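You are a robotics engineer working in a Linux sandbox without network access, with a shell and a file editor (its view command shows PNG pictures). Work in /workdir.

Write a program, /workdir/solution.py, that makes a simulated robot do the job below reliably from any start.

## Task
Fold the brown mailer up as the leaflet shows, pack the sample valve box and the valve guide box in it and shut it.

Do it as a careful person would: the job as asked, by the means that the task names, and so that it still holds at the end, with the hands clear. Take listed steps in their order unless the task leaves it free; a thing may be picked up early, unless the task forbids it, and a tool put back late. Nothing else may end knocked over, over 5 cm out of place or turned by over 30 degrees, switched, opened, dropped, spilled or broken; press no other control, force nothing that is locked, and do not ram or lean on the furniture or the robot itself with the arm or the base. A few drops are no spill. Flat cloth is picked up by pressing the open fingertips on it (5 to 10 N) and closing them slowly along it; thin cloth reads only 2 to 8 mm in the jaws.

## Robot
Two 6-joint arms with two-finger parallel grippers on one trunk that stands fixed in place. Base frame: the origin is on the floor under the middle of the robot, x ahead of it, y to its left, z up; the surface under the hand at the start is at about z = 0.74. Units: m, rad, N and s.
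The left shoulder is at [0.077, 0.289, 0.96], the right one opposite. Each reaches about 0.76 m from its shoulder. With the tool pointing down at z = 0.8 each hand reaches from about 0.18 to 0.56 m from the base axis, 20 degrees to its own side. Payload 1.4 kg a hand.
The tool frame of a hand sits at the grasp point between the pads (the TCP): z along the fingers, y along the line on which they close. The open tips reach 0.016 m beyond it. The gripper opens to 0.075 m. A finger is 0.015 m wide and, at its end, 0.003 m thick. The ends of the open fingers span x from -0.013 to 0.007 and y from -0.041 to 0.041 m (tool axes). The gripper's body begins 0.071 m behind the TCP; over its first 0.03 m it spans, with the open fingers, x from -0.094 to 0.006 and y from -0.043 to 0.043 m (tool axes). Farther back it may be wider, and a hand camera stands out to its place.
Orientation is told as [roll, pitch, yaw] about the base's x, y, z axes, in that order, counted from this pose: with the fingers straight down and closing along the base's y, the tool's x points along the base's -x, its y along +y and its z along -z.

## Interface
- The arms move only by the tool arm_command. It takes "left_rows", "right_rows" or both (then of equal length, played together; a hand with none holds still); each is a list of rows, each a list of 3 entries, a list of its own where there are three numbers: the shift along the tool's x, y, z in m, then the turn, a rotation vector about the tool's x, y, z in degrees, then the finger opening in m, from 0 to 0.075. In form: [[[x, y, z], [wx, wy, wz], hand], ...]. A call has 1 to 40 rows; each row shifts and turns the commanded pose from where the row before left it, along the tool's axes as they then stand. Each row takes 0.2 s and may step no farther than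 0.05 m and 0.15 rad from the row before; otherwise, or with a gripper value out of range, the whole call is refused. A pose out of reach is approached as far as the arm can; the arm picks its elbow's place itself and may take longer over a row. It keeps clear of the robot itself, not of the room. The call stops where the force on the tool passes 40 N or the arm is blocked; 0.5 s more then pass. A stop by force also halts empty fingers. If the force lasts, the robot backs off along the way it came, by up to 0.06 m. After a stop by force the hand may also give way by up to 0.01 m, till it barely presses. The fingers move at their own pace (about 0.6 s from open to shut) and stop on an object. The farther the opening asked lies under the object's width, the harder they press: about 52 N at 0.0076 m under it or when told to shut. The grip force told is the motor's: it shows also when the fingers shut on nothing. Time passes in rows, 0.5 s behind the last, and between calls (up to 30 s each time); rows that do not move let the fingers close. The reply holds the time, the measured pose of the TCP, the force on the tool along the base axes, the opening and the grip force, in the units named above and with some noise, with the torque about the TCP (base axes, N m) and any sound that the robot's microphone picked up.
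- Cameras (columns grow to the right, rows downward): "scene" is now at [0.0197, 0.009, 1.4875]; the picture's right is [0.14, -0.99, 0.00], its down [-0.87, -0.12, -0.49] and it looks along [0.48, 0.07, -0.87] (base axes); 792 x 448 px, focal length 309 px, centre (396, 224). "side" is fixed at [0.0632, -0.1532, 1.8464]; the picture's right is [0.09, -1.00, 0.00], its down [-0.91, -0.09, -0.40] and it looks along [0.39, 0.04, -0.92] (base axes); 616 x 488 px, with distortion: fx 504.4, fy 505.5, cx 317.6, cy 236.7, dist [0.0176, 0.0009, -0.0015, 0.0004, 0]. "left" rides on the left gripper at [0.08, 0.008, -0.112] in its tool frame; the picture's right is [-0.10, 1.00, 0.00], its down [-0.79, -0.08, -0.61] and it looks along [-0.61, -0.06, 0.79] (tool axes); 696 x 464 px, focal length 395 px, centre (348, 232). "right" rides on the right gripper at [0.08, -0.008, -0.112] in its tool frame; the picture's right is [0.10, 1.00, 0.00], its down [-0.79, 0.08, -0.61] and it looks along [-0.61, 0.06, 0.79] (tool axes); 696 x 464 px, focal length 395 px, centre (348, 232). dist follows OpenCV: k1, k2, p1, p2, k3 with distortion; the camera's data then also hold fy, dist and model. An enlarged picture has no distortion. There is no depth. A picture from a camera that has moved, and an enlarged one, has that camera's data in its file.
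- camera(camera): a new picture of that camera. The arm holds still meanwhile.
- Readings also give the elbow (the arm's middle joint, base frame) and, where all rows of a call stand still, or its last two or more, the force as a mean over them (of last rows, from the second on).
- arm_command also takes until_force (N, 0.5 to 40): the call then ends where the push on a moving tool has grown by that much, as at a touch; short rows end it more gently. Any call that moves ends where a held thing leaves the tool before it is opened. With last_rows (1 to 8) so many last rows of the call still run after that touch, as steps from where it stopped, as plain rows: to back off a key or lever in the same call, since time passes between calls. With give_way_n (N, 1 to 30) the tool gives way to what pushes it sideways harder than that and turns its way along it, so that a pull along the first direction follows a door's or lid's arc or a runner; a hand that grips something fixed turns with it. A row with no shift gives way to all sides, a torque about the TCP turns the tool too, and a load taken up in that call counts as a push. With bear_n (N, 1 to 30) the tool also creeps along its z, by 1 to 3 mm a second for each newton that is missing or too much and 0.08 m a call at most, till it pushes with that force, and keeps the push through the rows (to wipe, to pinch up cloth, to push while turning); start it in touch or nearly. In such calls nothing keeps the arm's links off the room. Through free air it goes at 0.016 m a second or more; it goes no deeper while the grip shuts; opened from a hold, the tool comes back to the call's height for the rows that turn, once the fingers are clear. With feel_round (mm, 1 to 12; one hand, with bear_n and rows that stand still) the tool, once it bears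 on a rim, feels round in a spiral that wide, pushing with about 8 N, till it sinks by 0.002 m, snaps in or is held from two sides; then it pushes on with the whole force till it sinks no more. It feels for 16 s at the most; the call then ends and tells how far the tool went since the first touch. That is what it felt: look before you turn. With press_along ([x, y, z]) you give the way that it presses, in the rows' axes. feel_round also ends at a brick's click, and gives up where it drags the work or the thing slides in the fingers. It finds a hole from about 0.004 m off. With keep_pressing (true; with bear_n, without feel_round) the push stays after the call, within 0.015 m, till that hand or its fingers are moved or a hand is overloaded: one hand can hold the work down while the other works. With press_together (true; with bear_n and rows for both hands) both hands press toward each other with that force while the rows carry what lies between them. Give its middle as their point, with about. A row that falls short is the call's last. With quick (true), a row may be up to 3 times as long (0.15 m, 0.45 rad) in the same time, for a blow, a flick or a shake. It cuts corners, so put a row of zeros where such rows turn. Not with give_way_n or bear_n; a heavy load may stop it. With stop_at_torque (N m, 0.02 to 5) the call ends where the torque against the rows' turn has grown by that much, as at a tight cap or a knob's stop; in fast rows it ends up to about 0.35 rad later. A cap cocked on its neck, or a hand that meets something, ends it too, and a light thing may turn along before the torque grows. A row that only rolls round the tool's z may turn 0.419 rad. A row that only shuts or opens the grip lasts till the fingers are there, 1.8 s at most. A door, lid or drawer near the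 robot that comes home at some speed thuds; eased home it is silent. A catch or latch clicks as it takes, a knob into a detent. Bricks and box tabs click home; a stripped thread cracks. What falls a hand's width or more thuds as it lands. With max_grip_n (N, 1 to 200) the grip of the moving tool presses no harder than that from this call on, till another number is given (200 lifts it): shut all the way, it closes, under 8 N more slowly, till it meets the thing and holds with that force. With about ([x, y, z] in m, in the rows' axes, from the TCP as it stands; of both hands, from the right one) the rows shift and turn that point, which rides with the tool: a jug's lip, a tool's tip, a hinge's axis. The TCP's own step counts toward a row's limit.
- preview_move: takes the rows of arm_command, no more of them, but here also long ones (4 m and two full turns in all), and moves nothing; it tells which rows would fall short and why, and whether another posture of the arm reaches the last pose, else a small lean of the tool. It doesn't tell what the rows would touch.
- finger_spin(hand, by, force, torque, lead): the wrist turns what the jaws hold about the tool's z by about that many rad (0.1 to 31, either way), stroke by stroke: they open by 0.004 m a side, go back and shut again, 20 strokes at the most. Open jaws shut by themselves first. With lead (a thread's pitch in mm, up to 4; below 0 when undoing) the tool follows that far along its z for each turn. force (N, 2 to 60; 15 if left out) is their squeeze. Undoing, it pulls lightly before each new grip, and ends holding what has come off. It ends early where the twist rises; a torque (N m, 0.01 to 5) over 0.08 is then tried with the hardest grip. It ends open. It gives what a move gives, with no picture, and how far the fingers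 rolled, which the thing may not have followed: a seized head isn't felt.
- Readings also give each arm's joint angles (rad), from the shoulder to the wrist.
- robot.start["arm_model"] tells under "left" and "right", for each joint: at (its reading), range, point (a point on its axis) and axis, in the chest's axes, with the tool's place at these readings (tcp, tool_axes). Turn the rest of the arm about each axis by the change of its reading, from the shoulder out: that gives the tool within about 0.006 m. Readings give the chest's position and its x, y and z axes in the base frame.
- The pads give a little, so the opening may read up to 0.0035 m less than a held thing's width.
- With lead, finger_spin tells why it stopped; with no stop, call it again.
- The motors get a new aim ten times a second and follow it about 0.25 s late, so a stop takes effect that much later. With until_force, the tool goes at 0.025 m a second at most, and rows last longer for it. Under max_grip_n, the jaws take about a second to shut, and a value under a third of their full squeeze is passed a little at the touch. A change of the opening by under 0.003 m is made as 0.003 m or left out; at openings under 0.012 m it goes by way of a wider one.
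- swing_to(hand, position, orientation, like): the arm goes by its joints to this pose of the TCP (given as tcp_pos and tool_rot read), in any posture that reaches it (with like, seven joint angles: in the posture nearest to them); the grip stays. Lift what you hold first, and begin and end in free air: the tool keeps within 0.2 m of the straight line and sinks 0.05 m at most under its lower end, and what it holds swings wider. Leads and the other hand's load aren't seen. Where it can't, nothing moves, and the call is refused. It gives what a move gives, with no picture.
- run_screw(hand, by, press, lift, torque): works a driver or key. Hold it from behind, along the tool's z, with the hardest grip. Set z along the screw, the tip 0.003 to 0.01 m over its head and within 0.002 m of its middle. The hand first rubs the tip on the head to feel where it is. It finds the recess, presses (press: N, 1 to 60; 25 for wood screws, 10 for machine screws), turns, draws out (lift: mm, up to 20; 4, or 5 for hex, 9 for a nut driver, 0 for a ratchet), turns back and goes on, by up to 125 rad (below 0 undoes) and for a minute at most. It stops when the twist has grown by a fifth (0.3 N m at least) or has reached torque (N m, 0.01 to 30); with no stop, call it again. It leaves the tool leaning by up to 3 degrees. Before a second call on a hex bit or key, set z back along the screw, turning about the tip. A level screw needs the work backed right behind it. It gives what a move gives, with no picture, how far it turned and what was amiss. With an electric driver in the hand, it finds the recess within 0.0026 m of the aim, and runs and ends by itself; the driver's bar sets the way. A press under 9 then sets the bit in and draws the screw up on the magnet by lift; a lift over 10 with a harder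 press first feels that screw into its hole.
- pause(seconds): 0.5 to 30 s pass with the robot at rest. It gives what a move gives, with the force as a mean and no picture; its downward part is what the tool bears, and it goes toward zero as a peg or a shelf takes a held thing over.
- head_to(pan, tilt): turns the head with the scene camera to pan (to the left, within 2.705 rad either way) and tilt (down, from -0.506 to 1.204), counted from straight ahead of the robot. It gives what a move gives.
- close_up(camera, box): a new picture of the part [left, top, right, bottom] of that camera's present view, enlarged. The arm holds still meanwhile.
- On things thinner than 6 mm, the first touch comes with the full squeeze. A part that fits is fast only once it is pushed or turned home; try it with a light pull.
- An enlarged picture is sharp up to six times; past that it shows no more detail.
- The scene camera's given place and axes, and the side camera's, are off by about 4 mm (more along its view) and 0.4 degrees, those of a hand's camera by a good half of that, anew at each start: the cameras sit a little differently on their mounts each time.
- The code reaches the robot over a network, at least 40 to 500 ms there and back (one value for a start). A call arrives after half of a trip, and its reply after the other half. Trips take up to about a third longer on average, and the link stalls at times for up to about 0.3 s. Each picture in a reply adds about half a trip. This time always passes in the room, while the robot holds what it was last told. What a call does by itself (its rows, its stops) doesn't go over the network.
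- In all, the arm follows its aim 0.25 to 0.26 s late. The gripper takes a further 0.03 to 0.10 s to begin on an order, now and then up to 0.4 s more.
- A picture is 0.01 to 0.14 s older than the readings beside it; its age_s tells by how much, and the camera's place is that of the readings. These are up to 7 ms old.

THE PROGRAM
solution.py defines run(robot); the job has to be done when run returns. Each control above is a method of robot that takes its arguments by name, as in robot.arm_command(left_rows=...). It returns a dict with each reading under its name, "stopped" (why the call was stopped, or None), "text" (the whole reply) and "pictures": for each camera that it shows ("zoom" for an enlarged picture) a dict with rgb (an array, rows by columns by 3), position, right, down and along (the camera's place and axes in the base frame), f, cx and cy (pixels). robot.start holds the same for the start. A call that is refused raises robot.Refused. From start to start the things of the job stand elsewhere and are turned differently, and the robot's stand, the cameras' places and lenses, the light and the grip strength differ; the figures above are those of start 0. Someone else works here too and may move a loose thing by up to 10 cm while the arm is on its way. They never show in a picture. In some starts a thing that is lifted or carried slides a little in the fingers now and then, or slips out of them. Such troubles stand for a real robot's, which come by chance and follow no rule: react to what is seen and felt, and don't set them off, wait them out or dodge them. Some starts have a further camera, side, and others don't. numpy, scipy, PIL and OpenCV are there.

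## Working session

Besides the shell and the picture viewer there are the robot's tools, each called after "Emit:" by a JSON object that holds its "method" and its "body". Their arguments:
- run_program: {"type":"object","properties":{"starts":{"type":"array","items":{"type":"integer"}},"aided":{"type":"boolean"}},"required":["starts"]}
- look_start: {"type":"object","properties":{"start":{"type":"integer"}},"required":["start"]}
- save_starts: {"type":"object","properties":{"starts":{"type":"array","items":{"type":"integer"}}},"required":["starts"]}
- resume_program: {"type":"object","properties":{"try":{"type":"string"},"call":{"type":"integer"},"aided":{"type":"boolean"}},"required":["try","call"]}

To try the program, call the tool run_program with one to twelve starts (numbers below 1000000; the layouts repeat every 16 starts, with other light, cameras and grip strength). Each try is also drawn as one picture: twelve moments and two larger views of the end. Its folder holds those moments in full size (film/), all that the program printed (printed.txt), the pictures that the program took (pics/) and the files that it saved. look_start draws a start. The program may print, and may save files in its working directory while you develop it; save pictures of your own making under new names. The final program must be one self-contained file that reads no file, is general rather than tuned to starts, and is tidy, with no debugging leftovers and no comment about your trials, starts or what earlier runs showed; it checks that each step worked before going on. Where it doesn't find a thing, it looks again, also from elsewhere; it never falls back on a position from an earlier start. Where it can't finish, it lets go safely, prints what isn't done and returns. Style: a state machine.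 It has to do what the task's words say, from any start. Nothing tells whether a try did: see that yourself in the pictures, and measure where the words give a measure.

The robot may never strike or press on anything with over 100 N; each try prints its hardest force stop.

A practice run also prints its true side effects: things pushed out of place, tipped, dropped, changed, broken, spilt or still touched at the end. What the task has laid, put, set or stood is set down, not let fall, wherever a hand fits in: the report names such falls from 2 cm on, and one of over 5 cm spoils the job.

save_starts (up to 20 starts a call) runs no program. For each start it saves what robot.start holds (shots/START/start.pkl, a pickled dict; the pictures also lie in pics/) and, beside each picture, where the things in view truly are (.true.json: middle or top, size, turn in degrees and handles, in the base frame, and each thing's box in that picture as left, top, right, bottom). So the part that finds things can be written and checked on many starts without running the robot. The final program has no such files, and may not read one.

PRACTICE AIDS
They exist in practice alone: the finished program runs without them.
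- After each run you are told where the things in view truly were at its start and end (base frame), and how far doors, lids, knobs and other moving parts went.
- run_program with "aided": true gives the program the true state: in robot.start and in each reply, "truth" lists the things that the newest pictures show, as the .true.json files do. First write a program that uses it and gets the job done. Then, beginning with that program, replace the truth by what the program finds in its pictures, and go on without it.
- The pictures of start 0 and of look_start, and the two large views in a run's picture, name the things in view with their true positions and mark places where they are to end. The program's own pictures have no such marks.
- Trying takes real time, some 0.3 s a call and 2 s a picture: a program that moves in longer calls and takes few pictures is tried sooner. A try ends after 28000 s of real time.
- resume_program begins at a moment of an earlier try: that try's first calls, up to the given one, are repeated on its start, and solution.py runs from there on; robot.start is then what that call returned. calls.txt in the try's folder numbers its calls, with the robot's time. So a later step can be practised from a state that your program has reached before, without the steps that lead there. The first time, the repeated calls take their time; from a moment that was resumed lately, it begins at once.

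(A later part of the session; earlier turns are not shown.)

```bash
cd /workdir; for f in vis.py dev.py exp.py exp1.py tail.py fake.py geo.py L.py lv.py v.sh last.sh; do echo "#### $f"; cat $f; done
```

```text
#### vis.py
import cv2
def arc(cx,cy,r,a0,a1,n): return [(cx+r*np.cos(a),cy+r*np.sin(a)) for a in np.radians(np.linspace(a0,a1,n))]
def mirror(pts): return [(-x,y) for x,y in pts[::-1]]
def flipy(pts): return [(x,-y) for x,y in pts[::-1]]
EAR=[(90,59.7),(138,59.7),(141.5,63.5),(141.5,101),(117,115.5),(90,117.3)]
OUTER=[(93.2,-56.5),(98,-57.8),(156.4,-57.8),(156.4,57.8),(98,57.8),(93.2,56.5)]
TOP=[(156.4,-54.3),(163.1,-54),(163.1,54),(156.4,54.3)]
INNER=[(163.1,-54),(223.4,-50.7),(223.4,50.7),(163.1,54)]
WING=[(82,121.5),(91,122.5),(101,127),(112,135.5),(124,149.5),(135.5,168),(135.5,203),(82,222)]
TUCK=[(77,229.1)]+arc(54,262,23,0,90,5); TUCK=TUCK+mirror(TUCK)
FRONT=[(-90,-56.5),(-90,-119.5)]+arc(0,-119.5,11,180,0,7)+[(90,-119.5),(90,-56.5)]
# name: parent, point on hinge, hinge axis, outline (counter-clockwise, flat, mm)
PANELS={'base':(None,None,None,[(-93.2,-56.5),(93.2,-56.5),(93.2,56.5),(-93.2,56.5)]),
 'F':('base',(0,-56.5),(-1,0),FRONT),'B':('base',(0,56.5),(1,0),[(-90,56.5),(90,56.5),(90,119.5),(-90,119.5)]),
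 'L':('B',(0,119.5),(1,0),[(-82,119.5),(82,119.5),(82,229.1),(-82,229.1)]),'T':('L',(0,229.1),(1,0),TUCK)}
for n,s in(('r',1),('l',-1)):
    m=(lambda p:p) if s>0 else mirror
    PANELS.update({n+'FE':('F',(90*s,0),(0,-s),m(flipy(EAR))),n+'BE':('B',(90*s,0),(0,-s),m(EAR)),n+'O':('base',(93.2*s,0),(0,-s),m(OUTER)),
      n+'T':(n+'O',(156.4*s,0),(0,-s),m(TOP)),n+'I':(n+'T',(163.1*s,0),(0,-s),m(INNER)),n+'W':('L',(82*s,0),(0,-s),m(WING))})
SLOTS=[[(sx*86.5+a,sy*29.5+b) for a,b in((-2.3,-11.7),(-2.3,11.7),(2.3,11.7),(2.3,-11.7))] for sx in(1,-1) for sy in(1,-1)]
def frames(ang):
    out={}
    for n,(par,p,ax,_) in PANELS.items():
        if par is None: out[n]=np.eye(4); continue
        R=turn(np.array([*ax,0])*np.radians(ang.get(n,0))); c=np.array([*p,1.5])/1000
        out[n]=out[par]@pose(c-R@c,R)
    return out
def campose(c): return pose(c['position'],Rotation.from_matrix(np.column_stack([c['right'],c['down'],c['along']])).as_matrix())
def pix(c,X):
    z=np.maximum(X[...,2],1e-3); x=X[...,0]/z; y=X[...,1]/z
    if c.get('dist') is not None:
        k1,k2,p1,p2,k3=c['dist']; r=np.minimum(x*x+y*y,2); g=1+k1*r+k2*r*r+k3*r**3
        x,y=x*g+2*p1*x*y+p2*(r+2*x*x), y*g+p1*(r+2*y*y)+2*p2*x*y
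    return np.stack([c['cx']-.5+c['f']*x,c['cy']-.5+c.get('fy',c['f'])*y],-1)
def flat_mask(res,half):
    n=int(2*half/res); m=np.zeros((n,n),np.uint8)
    for P_ in PANELS.values(): cv2.fillPoly(m,[np.round((np.array(P_[3])+half)/res*16-8).astype(np.int32)],1,shift=4)
    return m
def flat_edges(step=4):
    m=flat_mask(0.5,320); X=[];N=[]
    for poly in [p[3] for p in PANELS.values()]+SLOTS:
        poly=np.array(poly,float); slot=len(poly)==4 and np.ptp(poly[:,0])<5
        for a,b in zip(poly,np.roll(poly,-1,0)):
            L=np.linalg.norm(b-a); t=(b-a)/L; nr=np.array([t[1],-t[0]])
            if L<4: continue
            k=max(1,int((L-3)/step))
            for u in (np.arange(k)+.5)/k*(L-3)+1.5:
                p=a+t*u; o=((p+nr*3.5+320)/0.5).astype(int)
                if abs(p[0])>223 and 16<abs(p[1])<43: continue
                if slot or not m[o[1],o[0]]: X.append([*p,3]); N.append([*nr,0])
    return np.array(X)/1000,np.array(N)
FX,FN=flat_edges()
def classes(rgb):
    f=cv2.GaussianBlur(rgb,(0,0),0.7).astype(np.float32)+2; r,g,b=f[...,0],f[...,1],f[...,2]
    brown=(r>1.06*g)&(r<1.55*g)&(g>1.03*b)&(g<1.8*b)&(r>45)
    green=(g>1.15*r)&(g>0.95*b)&(g>22)
    return brown,green
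def sample(img,uv): return cv2.remap(img,uv[...,0].astype(np.float32),uv[...,1].astype(np.float32),cv2.INTER_LINEAR,borderMode=cv2.BORDER_CONSTANT)
def find_blank(cams,z=0.743):
    res=5.; xs=np.arange(-150,1000,res); ys=np.arange(-750,750,res); X,Y=np.meshgrid(xs,ys); W=np.stack([X/1000,Y/1000,X*0+z],-1)
    ev=np.zeros(X.shape,np.float32)
    for c in cams:
        br,gr=classes(c['rgb']); Xc=apply(inv(campose(c)),W)
        ev+=sample(br.astype(np.float32)-gr,pix(c,Xc))*(Xc[...,2]>0.05)
    ev=np.clip(ev,-1,1); m=flat_mask(res,320); ring=cv2.dilate(m,np.ones((9,9)))-m; t=m.astype(np.float32)-ring
    best=(-1e9,)
    pad=cv2.copyMakeBorder(ev,64,63,64,63,cv2.BORDER_CONSTANT,value=0)
    for a in range(0,360,3):
        tr=cv2.warpAffine(t,cv2.getRotationMatrix2D((63.5,63.5),-a,1),(128,128))
        _,v,_,l=cv2.minMaxLoc(cv2.matchTemplate(pad,tr,cv2.TM_CCORR))
        if v>best[0]: best=(v,a,xs[l[0]]-res/2,ys[l[1]]-res/2)
    return pose([best[2]/1000,best[3]/1000,0.74],Rz(np.radians(best[1]))),best[0]/abs(t).sum()
def fit_flat(c,T,sig=(0.02,0.07),spans=(40,28,18,10,6,4,4)):
    """T: blank in camera frame. Returns refined T, information matrix (twist in camera frame), count, rms."""
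    br,gr=classes(c['rgb']); red=cv2.GaussianBlur(c['rgb'][...,0].astype(np.float32),(0,0),0.8); brf=br.astype(np.float32); grf=gr.astype(np.float32)
    h,w=red.shape; T0=T.copy(); prior=np.diag([sig[0]**-2]*3+[sig[1]**-2]*3)
    for span in spans:
        Xc=apply(T,FX); u=pix(c,Xc); tan=pix(c,apply(T,FX+np.cross([0,0,1],FN)*1e-3))-u; nr=np.stack([tan[:,1],-tan[:,0]],1); nr/=np.linalg.norm(nr,axis=1)[:,None]+1e-9
        nr*=np.sign(np.sum(nr*(pix(c,apply(T,FX+FN*1e-3))-u),1))[:,None]
        ok=(Xc[:,2]>0.04)&(u[:,0]>4)&(u[:,0]<w-5)&(u[:,1]>4)&(u[:,1]<h-5)
        if ok.sum()<12: return T0,np.zeros((6,6)),0,9
        Xc,u,nr=Xc[ok],u[ok],nr[ok]; s=np.arange(-span-1,span+2.); S=u[:,None]+s[None,:,None]*nr[:,None]
        v=sample(red,S); g=(v[:,:-2]-v[:,2:]); S=S[:,1:-1]; d=nr[:,None]
        side=(3+c['f']*0.0035/Xc[:,2])[:,None,None]
        good=(sample(brf,S-3*d)>0.6)&((sample(grf,S+3*d)>0.5)|(sample(grf,S+side*d)>0.5))
        sc=g*good/(v[:,:-2]+20)*(1-0.4*(s[1:-1]/span)**2); k=np.clip(sc.argmax(1),1,g.shape[1]-2); i=np.arange(len(k))
        a,b,e=g[i,k-1],g[i,k],g[i,k+1]; off=s[1:-1][k]+np.clip(0.5*(a-e)/np.minimum(a-2*b+e,-1e-6),-1,1)
        ok=sc[i,k]>0.08; Xc,nr,tgt=Xc[ok],nr[ok],(u+off[:,None]*nr)[ok]
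        if ok.sum()<12: return T0,np.zeros((6,6)),0,9
        for it in range(4):
            r=np.sum((pix(c,Xc)-tgt)*nr,1)
            gx=np.stack([np.sum((pix(c,Xc+e*1e-5)-tgt)*nr,1)-r for e in np.eye(3)],1)/1e-5
            J=np.hstack([gx,np.cross(Xc,gx)]); scale=max(0.6,span/(3+2*it)); wt=1/(1+(r/scale)**2)**(1 if it<2 else 2)
            H=(J*wt[:,None]).T@J/(scale*3)**2; D=T@inv(T0); x0=np.r_[D[:3,3],turn_of(D[:3,:3])]
            dx=twist(-np.linalg.solve(H+prior,J.T@(wt*r)/(scale*3)**2+prior@x0)); T=dx@T; Xc=apply(dx,Xc)
    return T,H,int((abs(r)<1.5).sum()),float(np.sqrt(np.sum(wt*r*r)/wt.sum()))
def draw(c,T,ang={},col=(255,0,255),img=None):
    img=c['rgb'].copy() if img is None else img; Fr=frames(ang)
    for n,P_ in PANELS.items():
        X=apply(T@Fr[n],np.array([[*p,3 if not ang else 1.5] for p in P_[3]])/1000)
        if X[:,2].min()>0.02: cv2.polylines(img,[np.round(pix(c,X)*16).astype(np.int32)],True,col,1,cv2.LINE_AA,4)
    return img
def calibrate(arm, views, M, hold=0.003):
    """views: (q, way, blank in camera, information). Fits the arm's errors and the blank's place."""
    m0 = flat_of(M); roots = []
    for q, way, T, H in views:
        noise = np.diag([0.0005 ** 2] * 3 + [0.002 ** 2] * 3)
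        roots.append(np.linalg.cholesky(inv(inv(H + np.eye(6)) + noise)).T)
    def misfit(x):
        Mx = on_table(m0 + x[18:])
        r = [W @ twist_of(inv(arm.camera_at(q, way, x[:18])) @ Mx @ inv(T)) for (q, way, T, H), W in zip(views, roots)]
        return np.concatenate(r + [x[:18] / arm.SPREAD, x[18:] / [hold, hold, 3 * hold]])
    f = least_squares(misfit, np.r_[arm.errors, 0, 0, 0], x_scale=0.01, loss='soft_l1', f_scale=2.5)
    arm.errors = f.x[:18]
    return f
#### dev.py
import pickle
np.set_printoptions(precision=3,suppress=True,linewidth=200)
def P(*a): print(*a,file=open('out.txt','a'))
class Spy:
    def __init__(s,robot,n=0,known=None): s.r=robot; s.n=n; s.start=robot.start; s.Refused=robot.Refused; s.known=known or {}; s.t=0; s.g=None; s.log=[]; s.note(robot.start); s.tag=''
    def note(s,r):
        for t in r.get('truth',[]): s.known[t['name']]=t
        s.truth=list(s.known.values())
    def __getattr__(s,k):
        f=getattr(s.r,k)
        def g(**kw):
            s.n+=1; r=f(**kw); s.note(r); s.t=r.get('t',s.t)
            for a in r:
                if a in('stopped','text','t','taken','truth','pictures','chest position','chest axes','head pan, tilt','stops so far') or a.startswith('left') or a.startswith('right') or 'times' in a: continue
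                P('  ~',s.n,a,str(r[a])[:70])
            if s.g is not None and 'left_tcp_pos' in r:
                h={}
                for n,a in s.g.arms.items(): h[n]=(a.tool_at(inverse(a.s,told_pose(r,n)),a.way),r[n+'_grip_width'],a.goal(),r[n+'_wrist_force'],r[n+'_finger_force'])
                pickle.dump(dict(n=s.n,hands=h,truth=s.truth,M=s.g.M,tag=s.tag,t=s.t,raw={n:(inverse(a.s,a.told),inverse(a.s,told_pose(r,n)),r[n+'_wrist_force'],r[n+'_torque']) for n,a in s.g.arms.items()}),open('log.pkl','ab'))
            return r
        return g
SHORT={'front wall':'F','back wall':'B','lid':'L','tuck flap':'T','front ear':'FE','back ear':'BE','outer wall':'O','wall top':'T','inner wall':'I','lid wing':'W'}
def truth_angles(tr):
    o={}
    for t in tr:
        if 'now' in t:
            n=t['name'][13:]; p=''
            for w in('left ','right '):
                if n.startswith(w): p=w[0]; n=n[len(w):]
            o[p+SHORT.get(n,n)]=t['now']
    return o
def truth_M(tr):
    t=[t for t in tr if t['name']=='brown mailer']
    return on_table([*t[0]['centre'][:2],rad(t[0]['yaw'])]) if t else None
def truth_boxes(tr): return {t['name']:pose(t['centre'],Rz(rad(t['yaw']))) for t in tr if t['name'] in('sample valve box','valve guide box')}
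def angs(tr,only=None):
    o=['%s=%.0f'%kv for kv in sorted(truth_angles(tr).items()) if abs(kv[1])>1.5 and (only is None or kv[0] in only)]
    return ' '.join(o+['M(%d %d %d)%d/%d'%(t['centre'][0]*1e3,t['centre'][1]*1e3,t['centre'][2]*1e3-741,t['yaw'],t['tilt']) for t in tr if t['name']=='brown mailer'])
def axes(z,y):
    z=unit(z); x=unit(np.cross(y,z)); return np.column_stack([x,np.cross(z,x),z])
def tip(M,p,z,y,off=0,ox=0):
    R=axes(z,y); return M@pose(np.array(p)/1000-R@[ox/1000,off/1000,0.015],R)
def show(g,tag,*arms,only=None):
    o='%d %s'%(g.robot.n,tag); g.robot.tag=tag
    for a in arms:
        e=(g.M[:3,:3].T@(a.tool()[:3,3]-a.goal()[:3,3])*1000).round().astype(int)
        o+=' %s e%s F%s w%.0f'%(a.name[0],e,(g.M[:3,:3].T@a.force).round().astype(int),a.width*1000)
    P(o,angs(g.robot.truth,only))
def save(g,tag):
    r=g.robot
    pickle.dump((r.n,r.known,{k:v for k,v in g.__dict__.items() if k not in('arms','left','right','robot','reply')},{n:a.__dict__ for n,a in g.arms.items()}),open('st_%s.pkl'%tag,'wb')); P('== saved',tag,'call',r.n,'t',r.t)
def load(robot,run,tag,cls=None):
    n,known,d,arms=pickle.load(open('/workdir/runs/%s/st_%s.pkl'%(run,tag),'rb')); cls=cls or Hands; g=cls.__new__(cls); g.__dict__.update(d); g.robot=Spy(robot,n,known); g.arms={}; g.reply=robot.start
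    for k,v in arms.items(): a=Arm.__new__(Arm); a.__dict__.update(v); g.arms[k]=a
    g.left,g.right=g.arms['left'],g.arms['right']; g.robot.g=g
    for a in g.arms.values(): a.__dict__.setdefault('wrench',np.zeros(6)); a.__dict__.setdefault('cargo',np.zeros((0,5)))
    g.__dict__.setdefault('carrying',False); g.__dict__.setdefault('clicks',0)
    g.__dict__.setdefault('leaflet',(pose([0.698,-0.425,0.873],Rz(rad(-94))),[0.21,0.097,0.133])); return g
def fresh(robot,cls=None):
    g=(cls or Hands)(Spy(robot)); g.robot.g=g; return g
def cheat(g):
    """take the mailer's place (shifted by the known frame offset) and angles from the truth"""
    g.angles=truth_angles(g.robot.truth); g.M=g.shift@truth_M(g.robot.truth)
#### exp.py
def run(robot):
    g=load(robot,'047_start13','K1'); L,R=g.left,g.right
    def look(tag):
        g.go_home(); g.picture('scene'); cheat(g); show(g,tag); save(g,tag)
        P({k:(inv(truth_M(g.robot.truth))@v)[:3,3]*1000 for k,v in truth_boxes(g.robot.truth).items()})
    g.boxes={k:g.shift@v for k,v in truth_boxes(g.robot.truth).items()}

    g.pack(L,'sample valve box'); look('K2'); g.boxes={}
    g.head_view(apply(g.M,[0,0,0.06]),0.2)
    g.fold_tuck(R,L); look('U')
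    g.hold_front(L); g.fold_wing(R); g.go_home(R); g.let_go(L); look('Vr')
    g.hold_front(R); g.fold_wing(L); g.go_home(L); g.let_go(R); look('V')
    g.head_view(apply(g.M,[0,0,0.06]),0.2)
    g.shut(L); look('Z')
    g.head_view(apply(g.M,[0,0,0.06]),0.2)
#### exp1.py
def run(robot):
    g=fresh(robot); L,R=g.left,g.right
    def look(tag):
        g._t=tag; g.picture('scene'); cheat(g); show(g,tag)
    g.survey(); P('M',flat_of(g.M),flat_of(truth_M(g.robot.truth)))
    g.shift=g.M@inv(truth_M(g.robot.truth)); g.boxes={k:g.shift@v for k,v in truth_boxes(g.robot.truth).items()}
    for t in g.robot.truth:
        if 'leaflet' in t['name']: g.leaflet=(pose(t['centre'],Rz(rad(t['yaw']))),[0.21,0.097,0.133])
    for a in(L,R): P('cal',g.learn_arm(a,4))
    g.park(L,'sample valve box'); g.go_home(L); g.park(R,'valve guide box'); show(g,'parked'); save(g,'P')
    for k in range(3):
        d=flat_of(inv(LID_LEFT)@g.M)
        if norm(d[:2])<0.015 and abs(d[2])<0.06: break
        g.slide_blank(LID_LEFT); P('bel',flat_of(g.M)); g.go_home(); g.survey(); P('seen',flat_of(g.M)); show(g,'drag')
    for a in(L,R): P('cal',g.learn_arm(a,8))
    g.picture('scene'); g.shift=g.M@inv(truth_M(g.robot.truth)); save(g,'A')
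    g.crease([(35,-56.5),(-35,-56.5)],(0,-1),63); g.go_home(); look('Fcrease')
    g.crease([(0,229.1),(30,229.1),(-30,229.1)],(0,1),56); g.go_home(); look('Tcrease'); save(g,'C')
    g.pin(L,(0,12,3),leaning(45,-Y),X); show(g,'pin',L)
    g.raise_wall(R,'F',35,[(0,48),(160,46)]); show(g,'F',L,R); g.go_home(R); g.unpin(L); g.go_home(L); look('Fdone'); save(g,'F')
    g.pin(R,(188,0,3),leaning(40,Y),X,0.03); show(g,'pin',R)
    g.raise_wall(L,'B',45,[(0,208),(80,205),(100,55),(160,50)]); show(g,'B',L,R); g.go_home(L); g.unpin(R); g.go_home(R); look('Bdone'); save(g,'B')
    g.turn_tray(LID_AWAY); g.go_home(); look('turned'); save(g,'T')
#### tail.py
_run=run
def run(robot):
    import traceback
    try: _run(robot)
    except Exception as e: P('EXC',type(e).__name__,str(e)[:200],[(f.name,f.lineno) for f in traceback.extract_tb(e.__traceback__)][1:5])
#### fake.py
# offline dry run: reach, ways and (with -c) clearances at the ends of calls
import sys,pickle,os,json
from PIL import Image
src=open('/workdir/solution.py').read(); G={'__name__':'x'}; exec(src,G); exec(open('/workdir/geo.py').read(),G); G['Image']=Image; globals().update({k:v for k,v in G.items() if k[:2]!='__'})
G['P']=lambda *a:None
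G['save']=lambda *a:None
G['cheat']=lambda g:g.angles.update({'Fdone':{'F':88},'Bdone':{'B':86}}.get(getattr(g,'_t',0),{}))
G['DRY']=True
def sh(g,tag,*a,**k): g.robot.tag=tag
G['show']=sh
os.chdir('/tmp'); os.path.exists('log.pkl') and os.remove('log.pkl')
class Refused(Exception): pass
class Fake:
    Refused=Refused
    def __init__(s,n):
        s.start=pickle.load(open('/workdir/shots/%d/start.pkl'%n,'rb'))
        t=json.load(open('/workdir/shots/%d/pics/000_scene.true.json'%n)); s.start['truth']=t if isinstance(t,list) else t['things']
        s.T={a:told_pose(s.start,a) for a in SIDE}; s.w={a:0.075 for a in SIDE}; s.g=None; s.seen={}
    def rep(s):
        r={'stopped':None,'t':0,'pictures':{**s.start['pictures'],'zoom':s.start['pictures']['scene']}}
        for a in SIDE:
            r[a+'_tcp_pos']=s.T[a][:3,3]; r[a+'_tool_rot']=Rotation.from_matrix(s.T[a][:3,:3]@DOWN).as_euler('xyz'); r[a+'_wrist_force']=[0,0,0]; r[a+'_grip_width']=s.w[a]; r[a+'_finger_force']=0; r[a+'_torque']=[0,0,0]
        return r
    def swing_to(s,hand,position,orientation,like):
        s.T[hand]=pose(position,Rotation.from_euler('xyz',orientation).as_matrix()@DOWN); return s.rep()
    def arm_command(s,**k):
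        for a in SIDE:
            for r in k.get(a+'_rows',[]):
                assert norm(r[0])<=0.05 and norm(rad(r[1]))<=0.15 and 0<=r[2]<=0.075,r
                s.T[a]=s.T[a]@twist(np.r_[r[0],rad(r[1])]); s.w[a]=r[2]
        return s.rep()
    def __getattr__(s,k): return lambda **kw:s.rep()
f=Fake(int(sys.argv[1]))
ol=G['load']
def ld(robot,*a,**k):
    f.start.pop('truth'); g=ol(robot,*a,**k)
    for n,arm in g.arms.items(): f.T[n]=arm.told.copy(); f.w[n]=arm.grip; arm.q=arm.aim.copy()
    return g
def sv(g):
    g.go_home()
    if g.M is None: g.M=truth_M(g.robot.truth)
G['Hands'].survey=sv; G['Hands'].learn_arm=lambda g,a,n:0; G['Hands'].see_flat=lambda g:0
G['load']=ld; G['LAG'][:]=0; G['PLAY'][:]=0
def tr(g,arm,T,*a,_o=G['Rig'].travel,**k):
    try: return _o(g,arm,T,*a,**k)
    except Stuck:
        q=arm.joints_for(T); print('goal',T[:3,3],'q',q,'slack',slack(q))
        if q is not None:
            o=g.other(arm); print('rooms',[round(gap(*balls(arm,q,0),[b]),3) for b in [BENCH,g.leaflet]+STAND],'obst',gap(*balls(arm,q,0),g.obstacles()),'all',g.room(arm,q,0,[g.leaflet],balls(o,o.q,o.width)))
        raise
G['Rig'].travel=tr
if len(sys.argv)>2:
    REP={}; lim=float(sys.argv[2])/1000
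    def fo(g,paths,*a,_o=G['Rig'].follow,**k):
        import inspect; st=inspect.stack(); fr=[x for x in st if x.function=='run'][0]; i=st.index(fr)
        key=(fr.lineno,st[i-1].function,'travel' if any(x.function in('travel','tr') for x in st) else '')
        if REP.get('key')!=key: flush(); REP['key']=key
        for marks in list(zip(*paths.values()))[::-1][::1 if not key[2] else 2]:
            h={n:(x.goal(),max(x.grip,0.003)) for n,x in g.arms.items()}
            for x,m in zip(paths,marks): h[x.name]=(x.tool_at(m[0],np.zeros(6)),m[1])
            for kk,v in clearances(h,g.M,g.angles,lim).items():
                if kk[0] in[x.name[0] for x in paths] or kk[2]=='LEFT': REP.setdefault('c',{})[kk]=min(v,REP.get('c',{}).get(kk,99))
        return _o(g,paths,*a,**k)
    def flush():
        if REP.get('c'): print(*REP['key'],' '.join('%s.%s/%s=%d'%(*k,v) for k,v in REP['c'].items() if not(k[1]=='tip' and k[2] in('table','base'))))
        REP.clear()
    G['Rig'].follow=fo
    import atexit; atexit.register(flush)
try: G['_run'](f); print('dry run ok')
except Stuck as e:
    import traceback; print('STUCK',e,[(x.name,x.lineno) for x in traceback.extract_tb(e.__traceback__)][1:5])
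#### geo.py
# offline geometry: clearances and rendering
from scipy.spatial import ConvexHull
def box(x0,x1,y0,y1,z0,z1): return np.array([[x,y,z] for x in(x0,x1) for y in(y0,y1) for z in(z0,z1)],float)
def capsule(a,b,r,n=8):
    a,b=np.array(a,float),np.array(b,float); d=unit(b-a); u=unit(np.cross(d,[.3,.5,.81])); v=np.cross(d,u)
    ring=np.array([u*np.cos(t)+v*np.sin(t) for t in np.arange(n)*2*np.pi/n])*r
    return np.vstack([a+ring,b+ring])
SEC=[(15,-5,6.5,2.5),(-10,-27,7.3,6),(-25,-39,8,13),(-43,-55,8.6,21),(-55,-90,9,25),(-63,-90,9,25)]
class Piece:
    def __init__(s,name,V):
        s.name=name; s.V=V; h=ConvexHull(V); s.E=np.unique(h.equations.round(7),axis=0); s.F=h.simplices; s.N=h.equations[:,:3]
        ed={tuple(sorted((f[i],f[(i+1)%3]))) for f in s.F for i in range(3)}
        s.P=np.vstack([np.linspace(V[a],V[b],int(norm(V[a]-V[b])/0.008)+2) for a,b in ed])
def mk_hand():
    o=[]
    for sg in(1,-1):
        for k in range(len(SEC)-1):
            V=[[x,sg*y,z] for z,x0,x1,t in SEC[k:k+2] for x in(x0,x1) for y in(0,t)]
            o.append((Piece('tip' if k==0 else 'finger',np.array(V)/1000),sg))
    for n,V in(('body',box(-94,6,-43,43,-90,-63)),('motor',capsule((-44,0,-90),(-44,0,-150),29)),('cam',box(76,104,-22,22,-134,-106)),('stick',capsule((-20,0,-125),(80,0,-125),8)),('wrist',capsule((-44,0,-140),(-44,0,-200),36))):
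        o.append((Piece(n,V/1000),0))
    return o
HANDP=mk_hand()
def hand_pieces(T,w,s=None,arm=True):
    o=[(p,T@pose([0,sg*w/2,0])) for p,sg in HANDP]
    q=inverse(s,T) if s and arm else None
    if q is not None:
        p,R,_=links(s,q)
        o+=[(Piece(n,capsule(a,b,r)),np.eye(4)) for n,a,b,r in(('j5',p[4]+R[:,0]*.035,p[4]+R[:,0]*.095,0.034),('j4',p[4],p[3]+unit(p[3]-p[4])*0.03,0.042),('fore',p[3],p[2],0.04),('upper',p[2],p[1],0.045))]
    return o
def panel_pts(n,step=3):
    poly=np.array(PANELS[n][3],np.float32); lo,hi=poly.min(0),poly.max(0)
    g=[(x,y) for x in np.arange(lo[0],hi[0],step*2) for y in np.arange(lo[1],hi[1],step*2) if cv2.pointPolygonTest(poly,(float(x),float(y)),False)>=0]
    for a,b in zip(poly,np.roll(poly,-1,0)): g+=list(np.linspace(a,b,int(norm(a-b)/step)+2))
    return np.array([[*p,1.5] for p in g])/1000
PP={n:panel_pts(n) for n in PANELS}
def dist(piece,T,X):
    Y=apply(inv(T),X); return (Y@piece.E[:,:3].T+piece.E[:,3]).max(1).min()
PLATE=Piece('plate',box(-.15,.125,-.42,.42,.885,.90))
def clearances(hands,M,ang,limit=0.004):
    """hands: {name:(T,w)} -> {(hand,part,what):mm}"""
    out={}; Fr=frames(ang); W={n:apply(M@Fr[n],PP[n]) for n in PANELS}; hp={h:hand_pieces(T,w,SIDE[h]) for h,(T,w) in hands.items()}
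    def note(k,d,lim=limit):
        if d<lim: out[k]=min(out.get(k,99),round(d*1000))
    for h,ps in hp.items():
        for p,T in ps:
            V=apply(T,p.V); lo,hi=V.min(0)-0.02,V.max(0)+0.02
            note((h[0],p.name,'table'),V[:,2].min()-TABLE)
            if lo[0]<0.16 and p.name!='upper': note((h[0],p.name,'plate'),dist(PLATE,np.eye(4),apply(T,p.P)),0.03)
            for n,X in W.items():
                X=X[((X>lo)&(X<hi)).all(1)]
                if len(X): note((h[0],p.name,n),dist(p,T,X)-0.0015)
    if len(hp)==2:
        X=np.vstack([apply(T,p.P) for p,T in hp['left']])
        for p,T in hp['right']: note(('r',p.name,'LEFT'),dist(p,T,X),0.02)
    return out
def render(hands,M,ang,eye=(-300,-750,550),at=(0,20,60),f=1000,size=(520,400),extra=[],text='',arm=False):
    eye=apply(M,np.array(eye)/1000); at=apply(M,np.array(at)/1000); z=unit(at-eye); x=unit(np.cross(z,[0,0.001,1])); C=inv(pose(eye,np.column_stack([x,np.cross(z,x),z])))
    Wd,H=size; img=np.zeros((H,Wd,3),np.uint8); img[:]=(70,120,90); zb=np.zeros((H,Wd)); ids=np.zeros((H,Wd),int); cnt=[0]
    def face(V,col,n=None):
        X=apply(C,V)
        if X[:,2].min()<0.03: return
        uv=X[:,:2]/X[:,2:]*f+[Wd/2,H/2]; x0,y0=np.maximum(uv.min(0).astype(int),0); x1,y1=np.minimum(uv.max(0).astype(int)+2,[Wd,H])
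        if x1<=x0 or y1<=y0: return
        m=np.zeros((y1-y0,x1-x0),np.uint8); cv2.fillPoly(m,[np.round((uv-[x0,y0])*16).astype(np.int32)],1,shift=4)
        nr=np.linalg.svd(X-X.mean(0))[2][2]; d=nr@X[0]
        if abs(d)<1e-5: return
        u,v=np.meshgrid((np.arange(x0,x1)-Wd/2)/f,(np.arange(y0,y1)-H/2)/f); iz=np.clip((nr[0]*u+nr[1]*v+nr[2])/d,1/X[:,2].max(),1/X[:,2].min())
        k=(m>0)&(iz>zb[y0:y1,x0:x1]); zb[y0:y1,x0:x1][k]=iz[k]; img[y0:y1,x0:x1][k]=np.array(col)*(0.55+0.45*abs(nr@unit([.3,.6,.75]))); ids[y0:y1,x0:x1][k]=cnt[0]
    Fr=frames(ang)
    for n,P_ in PANELS.items(): cnt[0]+=1; face(apply(M@Fr[n],np.array([[*p,1.5] for p in P_[3]])/1000),(225,185,130))
    items=[(p,T,(110,130,230) if h=='left' else (230,110,110)) for h,(T0,w) in hands.items() for p,T in hand_pieces(T0,w,SIDE[h],arm)]+extra
    for p,T,col in items:
        cnt[0]+=1; V=apply(T,p.V)
        for fa in p.F: face(V[fa],col)
    e=(ids!=np.roll(ids,1,0))|(ids!=np.roll(ids,1,1)); img[e]=img[e]*0.4
    cv2.putText(img,text,(4,14),0,0.45,(255,255,255),1,cv2.LINE_AA)
    return img
def sheet(imgs,cols=3,out='/tmp/a.png'):
    while len(imgs)%cols: imgs.append(imgs[0]*0)
    Image.fromarray(np.vstack([np.hstack(imgs[i:i+cols]) for i in range(0,len(imgs),cols)])).save(out)
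#### L.py
from PIL import Image
import json,glob,time,sys
for _f in('core','vis','job','dev','geo'): exec(open('/workdir/%s.py'%_f).read())
def loadpic(p):
    p=p.replace('.png',''); c=json.load(open(p+'.json')); c['rgb']=np.array(Image.open(p+'.png').convert('RGB')); return c

class R0: start={}; Refused=Exception
def ck(run,tag): return load(R0(),run,tag)
#### lv.py
import sys,pickle
exec(open('/workdir/L.py').read())
exec(open('/workdir/geo.py').read())
exec(open('/workdir/dev.py').read())
def logs(d):
    f=open(d+'/log.pkl','rb'); o=[]
    while True:
        try: o.append(pickle.load(f))
        except EOFError: return o
if __name__=='__main__':
    import subprocess
    d=sys.argv[1] if len(sys.argv)>1 and sys.argv[1]!='-' else subprocess.check_output(['sh','last.sh']).decode().strip()
    if len(sys.argv)>2 and sys.argv[2][0]=='r':
        eye=eval(sys.argv[2][1:] or '(-650,-450,450)'); E={e['n']:e for e in logs(d)}; ims=[]
        for n in map(int,sys.argv[3:]):
            e=E[max(k for k in E if k<=n)]; h={k:v[:2] for k,v in e['hands'].items()}; an=truth_angles(e['truth'])
            ims.append(render(h,e['M'],an,eye=eye,size=(420,320),f=900,text='%d %s'%(e['n'],e['tag']))); print(e['n'],clearances(h,e['M'],an))
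        sheet(ims,3); sys.exit()
    a,b=(int(sys.argv[2]),int(sys.argv[3])) if len(sys.argv)>3 else (0,999)
    for e in logs(d):
        if a<=e['n']<=b:
            s='%d'%e['n']; Mi=inv(e['M'])
            for h,(T,w,G,F,ff) in e['hands'].items():
                if abs(T[1,3])<0.47 or T[2,3]<0.95: s+=' %s%s e%s F%s w%.0f'%(h[0],(apply(Mi@T,[0,0,TIP])*1000).round().astype(int),(Mi[:3,:3]@(T-G)[:3,3]*1000).round().astype(int),np.round(Mi[:3,:3]@F).astype(int),w*1000)
            print(s,angs(e['truth']))
#### v.sh
cd /workdir; d=$(sh last.sh); echo $d $(tail -1 $d/calls.txt); cat $d/out.txt; grep -A12 Traceback $d/printed.txt | tail -4; [ -n "$1" ] && python3 mont.py /tmp/a.png ${2:-3} ${3:-0.7} $(ls $d/pics/*.png | tail -$1); true
#### last.sh
ls -d /workdir/runs/* | sort | tail -1
```

```bash
cd /workdir; sh v.sh; python3 lv.py - 354 364; python3 lv.py - "r(600,-250,350)" 356 357 358 359 360 374
```

```text
/workdir/runs/048_start13 422 1153.1 s close_up
342 taken f13 l e[-1 -2 -2] F[0 1 1] w35 M(372 0 0)-88/0
347 set l e[ 0 -1  2] F[ 1 -1  1] w35 M(372 0 0)-88/0
351 K2 B=89 F=89 T=17 lBE=90 lFE=90 lI=90 lO=90 lT=90 rBE=90 rFE=90 rI=90 rO=90 rT=89 M(372 0 0)-88/0
== saved K2 call 351 t 947.1
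{'sample valve box': array([  5.333, -19.198,  20.   ]), 'valve guide box': array([28.751, 21.009, 13.   ])}
355 lid held l e[ 1  1 -1] F[-2 -1  1] w2 B=89 F=89 T=17 lBE=90 lFE=90 lI=90 lO=90 lT=90 rBE=90 rFE=90 rI=90 rO=90 rT=89 M(372 0 0)-88/0
357 tuck r e[ 2 -4 -1] F[-2  4  3] w0 l e[ 1  0 -1] F[-3 -1  2] w2 B=90 F=89 T=36 lBE=90 lFE=90 lI=90 lO=90 lT=90 rBE=90 rFE=90 rI=90 rO=90 rT=89 M(372 -1 0)-89/0
358 tuck r e[-1 25 12] F[-1  4  5] w0 l e[ 1  0 -1] F[-2 -2  2] w2 B=90 F=89 T=36 lBE=90 lFE=90 lI=90 lO=90 lT=90 rBE=90 rFE=90 rI=90 rO=90 rT=89 M(372 -1 0)-89/0
359 tuck r e[-1 30 22] F[ 0 -1  7] w0 l e[ 1  1 -1] F[1 1 0] w2 B=90 F=89 T=32 lBE=90 lFE=90 lI=90 lO=90 lT=90 rBE=90 rFE=90 rI=90 rO=90 rT=89 M(372 -1 1)-88/0
366 U B=90 F=89 T=20 lBE=90 lFE=90 lI=90 lO=90 lT=89 rBE=90 rFE=90 rI=90 rO=90 rT=89 M(366 -6 0)-89/0
== saved U call 366 t 998.0
{'sample valve box': array([  5.633, -21.102,  20.   ]), 'valve guide box': array([29.327, 18.491, 13.   ])}
374 wing r e[0 1 1] F[1 0 0] w0 B=91 F=91 L=9 T=20 lBE=90 lFE=90 lI=90 lO=90 lT=89 rBE=90 rFE=90 rI=91 rO=90 rT=89 rW=21 M(366 -5 2)-89/2
375 wing r e[ 7 20  9] F[5 5 1] w0 B=91 F=91 L=15 T=20 lBE=90 lFE=90 lI=90 lO=90 lT=89 rBE=90 rFE=90 rI=91 rO=90 rT=89 rW=28 M(366 -5 3)-89/2
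376 wing r e[24 30 10] F[7 0 3] w0 B=91 F=90 L=7 T=20 lBE=90 lFE=90 lI=90 lO=90 lT=89 rBE=90 rFE=90 rI=91 rO=90 rT=89 rW=61 M(373 6 0)-84/0
383 Vr B=91 F=90 L=5 T=20 lBE=90 lFE=90 lI=90 lO=90 lT=89 rBE=90 rFE=90 rI=91 rO=90 rT=89 rW=34 M(367 3 0)-87/0
== saved Vr call 383 t 1050.9
{'sample valve box': array([  5.944, -20.339,  20.   ]), 'valve guide box': array([30.007, 18.455, 13.   ])}
392 wing l e[0 0 0] F[-2  4 -1] w0 B=91 F=91 L=12 T=20 lBE=90 lFE=90 lI=90 lO=90 lT=89 lW=35 rBE=90 rFE=90 rI=91 rO=90 rT=89 rW=34 M(369 3 1)-86/1
393 wing l e[1 1 0] F[-2  1  0] w0 B=91 F=90 L=5 T=20 lBE=90 lFE=90 lI=90 lO=90 lT=89 lW=103 rBE=90 rFE=90 rI=91 rO=90 rT=89 rW=34 M(369 3 0)-86/0
394 wing l e[-3  6  1] F[-1 -2  2] w0 B=89 F=90 T=20 lBE=90 lFE=90 lI=90 lO=90 lT=89 lW=152 rBE=90 rFE=90 rI=91 rO=90 rT=89 rW=34 M(369 3 0)-87/0
401 V B=89 F=90 L=3 T=20 lBE=90 lFE=90 lI=90 lO=90 lT=89 lW=91 rBE=90 rFE=90 rI=91 rO=90 rT=89 rW=34 M(369 3 0)-87/0
== saved V call 401 t 1107.4
{'sample valve box': array([  5.891, -21.338,  20.   ]), 'valve guide box': array([30.007, 18.455, 13.   ])}
407 lid0 l e[-3 -2 -9] F[2 2 1] w46 L=3 T=20 lW=91 rW=34 M(369 3 0)-87/0
408 lid3 l e[-3 -3 -1] F[2 1 5] w40 L=5 T=21 lW=91 rW=34 M(369 3 0)-87/0
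409 lid20 l e[-4  3  1] F[0 2 2] w40 L=12 T=21 lW=91 rW=34 M(368 4 0)-86/0
410 lid35 l e[0 9 9] F[0 1 5] w39 L=22 T=18 lW=91 rW=33 M(374 4 0)-78/0
411 lid50 l e[ 3 16 17] F[2 1 8] w37 L=27 T=31 lW=91 rW=31 M(373 4 0)-78/0
412 lid62 l e[ 4 19 24] F[ 2  1 13] w37 L=32 T=36 lW=91 rW=26 M(373 4 1)-78/0
413 lid70 l e[ 8 18 25] F[-4 -3 12] w40 L=37 T=44 lW=91 rW=17 M(370 3 1)-79/0
414 lid72 l e[11 16 15] F[-3 -2 10] w60 L=47 T=21 lW=91 rW=6 M(369 2 1)-81/0
415 lid74 l e[10 20 13] F[-2  0  7] w73 L=51 T=5 lW=91 rW=2 M(374 1 0)-81/0
416 lid82 l e[10 18 11] F[-2 -1  8] w72 L=63 T=-22 lW=91 rW=-7 M(374 1 0)-81/0
417 lid90 l e[ 9 10  0] F[3 2 9] w73 L=84 T=-47 lW=91 rW=-23 M(373 2 1)-81/0
421 Z B=91 F=90 L=53 T=-26 lBE=90 lFE=90 lI=90 lO=90 lT=89 lW=91 rBE=90 rFE=90 rI=84 rO=90 rT=95 rW=-4 M(372 4 1)-82/0
== saved Z call 421 t 1152.7
{'sample valve box': array([  4.443, -25.87 ,  20.   ]), 'valve guide box': array([30.511, 15.909, 13.   ])}
354 l[-63  60 127] e[1 2 0] F[-1  0  1] w40 B=89 F=89 T=17 lBE=90 lFE=90 lI=90 lO=90 lT=90 rBE=90 rFE=90 rI=90 rO=90 rT=89 M(372 0 0)-88/0
355 l[-63  60 126] e[ 1  1 -1] F[-2 -1  1] w2 B=89 F=89 T=17 lBE=90 lFE=90 lI=90 lO=90 lT=90 rBE=90 rFE=90 rI=90 rO=90 rT=89 M(372 0 0)-88/0
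356 l[-63  60 126] e[ 1  1 -1] F[ 0 -1  1] w2 r[ 21  66 270] e[-1  2  2] F[ 1 -3 -1] w0 B=89 F=89 T=17 lBE=90 lFE=90 lI=90 lO=90 lT=90 rBE=90 rFE=90 rI=90 rO=90 rT=89 M(372 0 1)-88/0
357 l[-63  59 126] e[ 1  0 -1] F[-3 -1  2] w2 r[ 24  33 211] e[ 2 -4 -1] F[-2  4  3] w0 B=90 F=89 T=36 lBE=90 lFE=90 lI=90 lO=90 lT=90 rBE=90 rFE=90 rI=90 rO=90 rT=89 M(372 -1 0)-89/0
358 l[-63  58 126] e[ 1  0 -1] F[-2 -2  2] w2 r[ 21  44 192] e[-1 25 12] F[-1  4  5] w0 B=90 F=89 T=36 lBE=90 lFE=90 lI=90 lO=90 lT=90 rBE=90 rFE=90 rI=90 rO=90 rT=89 M(372 -1 0)-89/0
359 l[-63  59 126] e[ 1  1 -1] F[1 1 0] w2 r[ 20  71 161] e[-1 30 22] F[ 0 -1  7] w0 B=90 F=89 T=32 lBE=90 lFE=90 lI=90 lO=90 lT=90 rBE=90 rFE=90 rI=90 rO=90 rT=89 M(372 -1 1)-88/0
360 l[-63  59 126] e[ 1  1 -1] F[1 1 1] w2 r[ 20  72 161] e[-1 30 22] F[ 2 -3  7] w0 B=90 F=89 T=32 lBE=90 lFE=90 lI=90 lO=90 lT=90 rBE=90 rFE=90 rI=90 rO=90 rT=89 M(372 -1 1)-88/0
361 l[-58  53 126] e[ 6 -5 -1] F[ 0 -1  0] w2 r[ 48  26 231] e[-3  6  2] F[-1  3  1] w0 B=90 F=89 T=21 lBE=90 lFE=90 lI=90 lO=90 lT=89 lW=2 rBE=90 rFE=90 rI=90 rO=90 rT=89 M(364 -6 0)-90/0
362 l[-59  54 126] e[ 5 -4 -1] F[0 0 1] w2 B=90 F=89 T=20 lBE=90 lFE=90 lI=90 lO=90 lT=89 rBE=90 rFE=90 rI=90 rO=90 rT=89 M(365 -6 0)-89/0
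363 l[-62  55 125] e[ 2 -3 -2] F[0 0 0] w30 B=90 F=89 T=20 lBE=90 lFE=90 lI=90 lO=90 lT=89 rBE=90 rFE=90 rI=90 rO=90 rT=89 M(366 -6 0)-89/0
364 l[-145   60  165] e[ 0  1 -1] F[-1 -1  0] w30 B=90 F=89 T=20 lBE=90 lFE=90 lI=90 lO=90 lT=89 rBE=90 rFE=90 rI=90 rO=90 rT=89 M(366 -6 0)-89/0
356 {('l', 'tip', 'L'): -1, ('l', 'tip', 'lW'): -1, ('l', 'finger', 'L'): -1, ('l', 'finger', 'lW'): -1, ('l', 'body', 'lW'): 2}
357 {('l', 'tip', 'L'): -3, ('l', 'tip', 'lW'): -3, ('l', 'finger', 'L'): -1, ('l', 'finger', 'lW'): -4, ('l', 'body', 'lW'): 2, ('r', 'tip', 'T'): 0}
358 {('l', 'tip', 'L'): -3, ('l', 'tip', 'lW'): -3, ('l', 'finger', 'L'): -1, ('l', 'finger', 'lW'): -4, ('l', 'body', 'lW'): 1, ('r', 'tip', 'T'): -2, ('r', 'finger', 'T'): 2}
359 {('l', 'tip', 'L'): -1, ('l', 'tip', 'lW'): -1, ('l', 'finger', 'L'): -1, ('l', 'finger', 'lW'): -1, ('l', 'body', 'lW'): 1, ('r', 'tip', 'L'): 2, ('r', 'tip', 'T'): 1, ('r', 'finger', 'L'): 2, ('r', 'finger', 'T'): -2, ('r', 'body', 'T'): -1}
360 {('l', 'tip', 'L'): -1, ('l', 'tip', 'lW'): -1, ('l', 'finger', 'L'): -1, ('l', 'finger', 'lW'): -1, ('l', 'body', 'lW'): 1, ('r', 'tip', 'L'): 2, ('r', 'tip', 'T'): 2, ('r', 'finger', 'L'): 1, ('r', 'finger', 'T'): -2, ('r', 'body', 'T'): -2}
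374 {('l', 'tip', 'F'): -4, ('l', 'finger', 'F'): -4, ('l', 'finger', 'lT'): 2, ('l', 'finger', 'lI'): 2, ('r', 'tip', 'rW'): -2, ('r', 'finger', 'rW'): 0}
```

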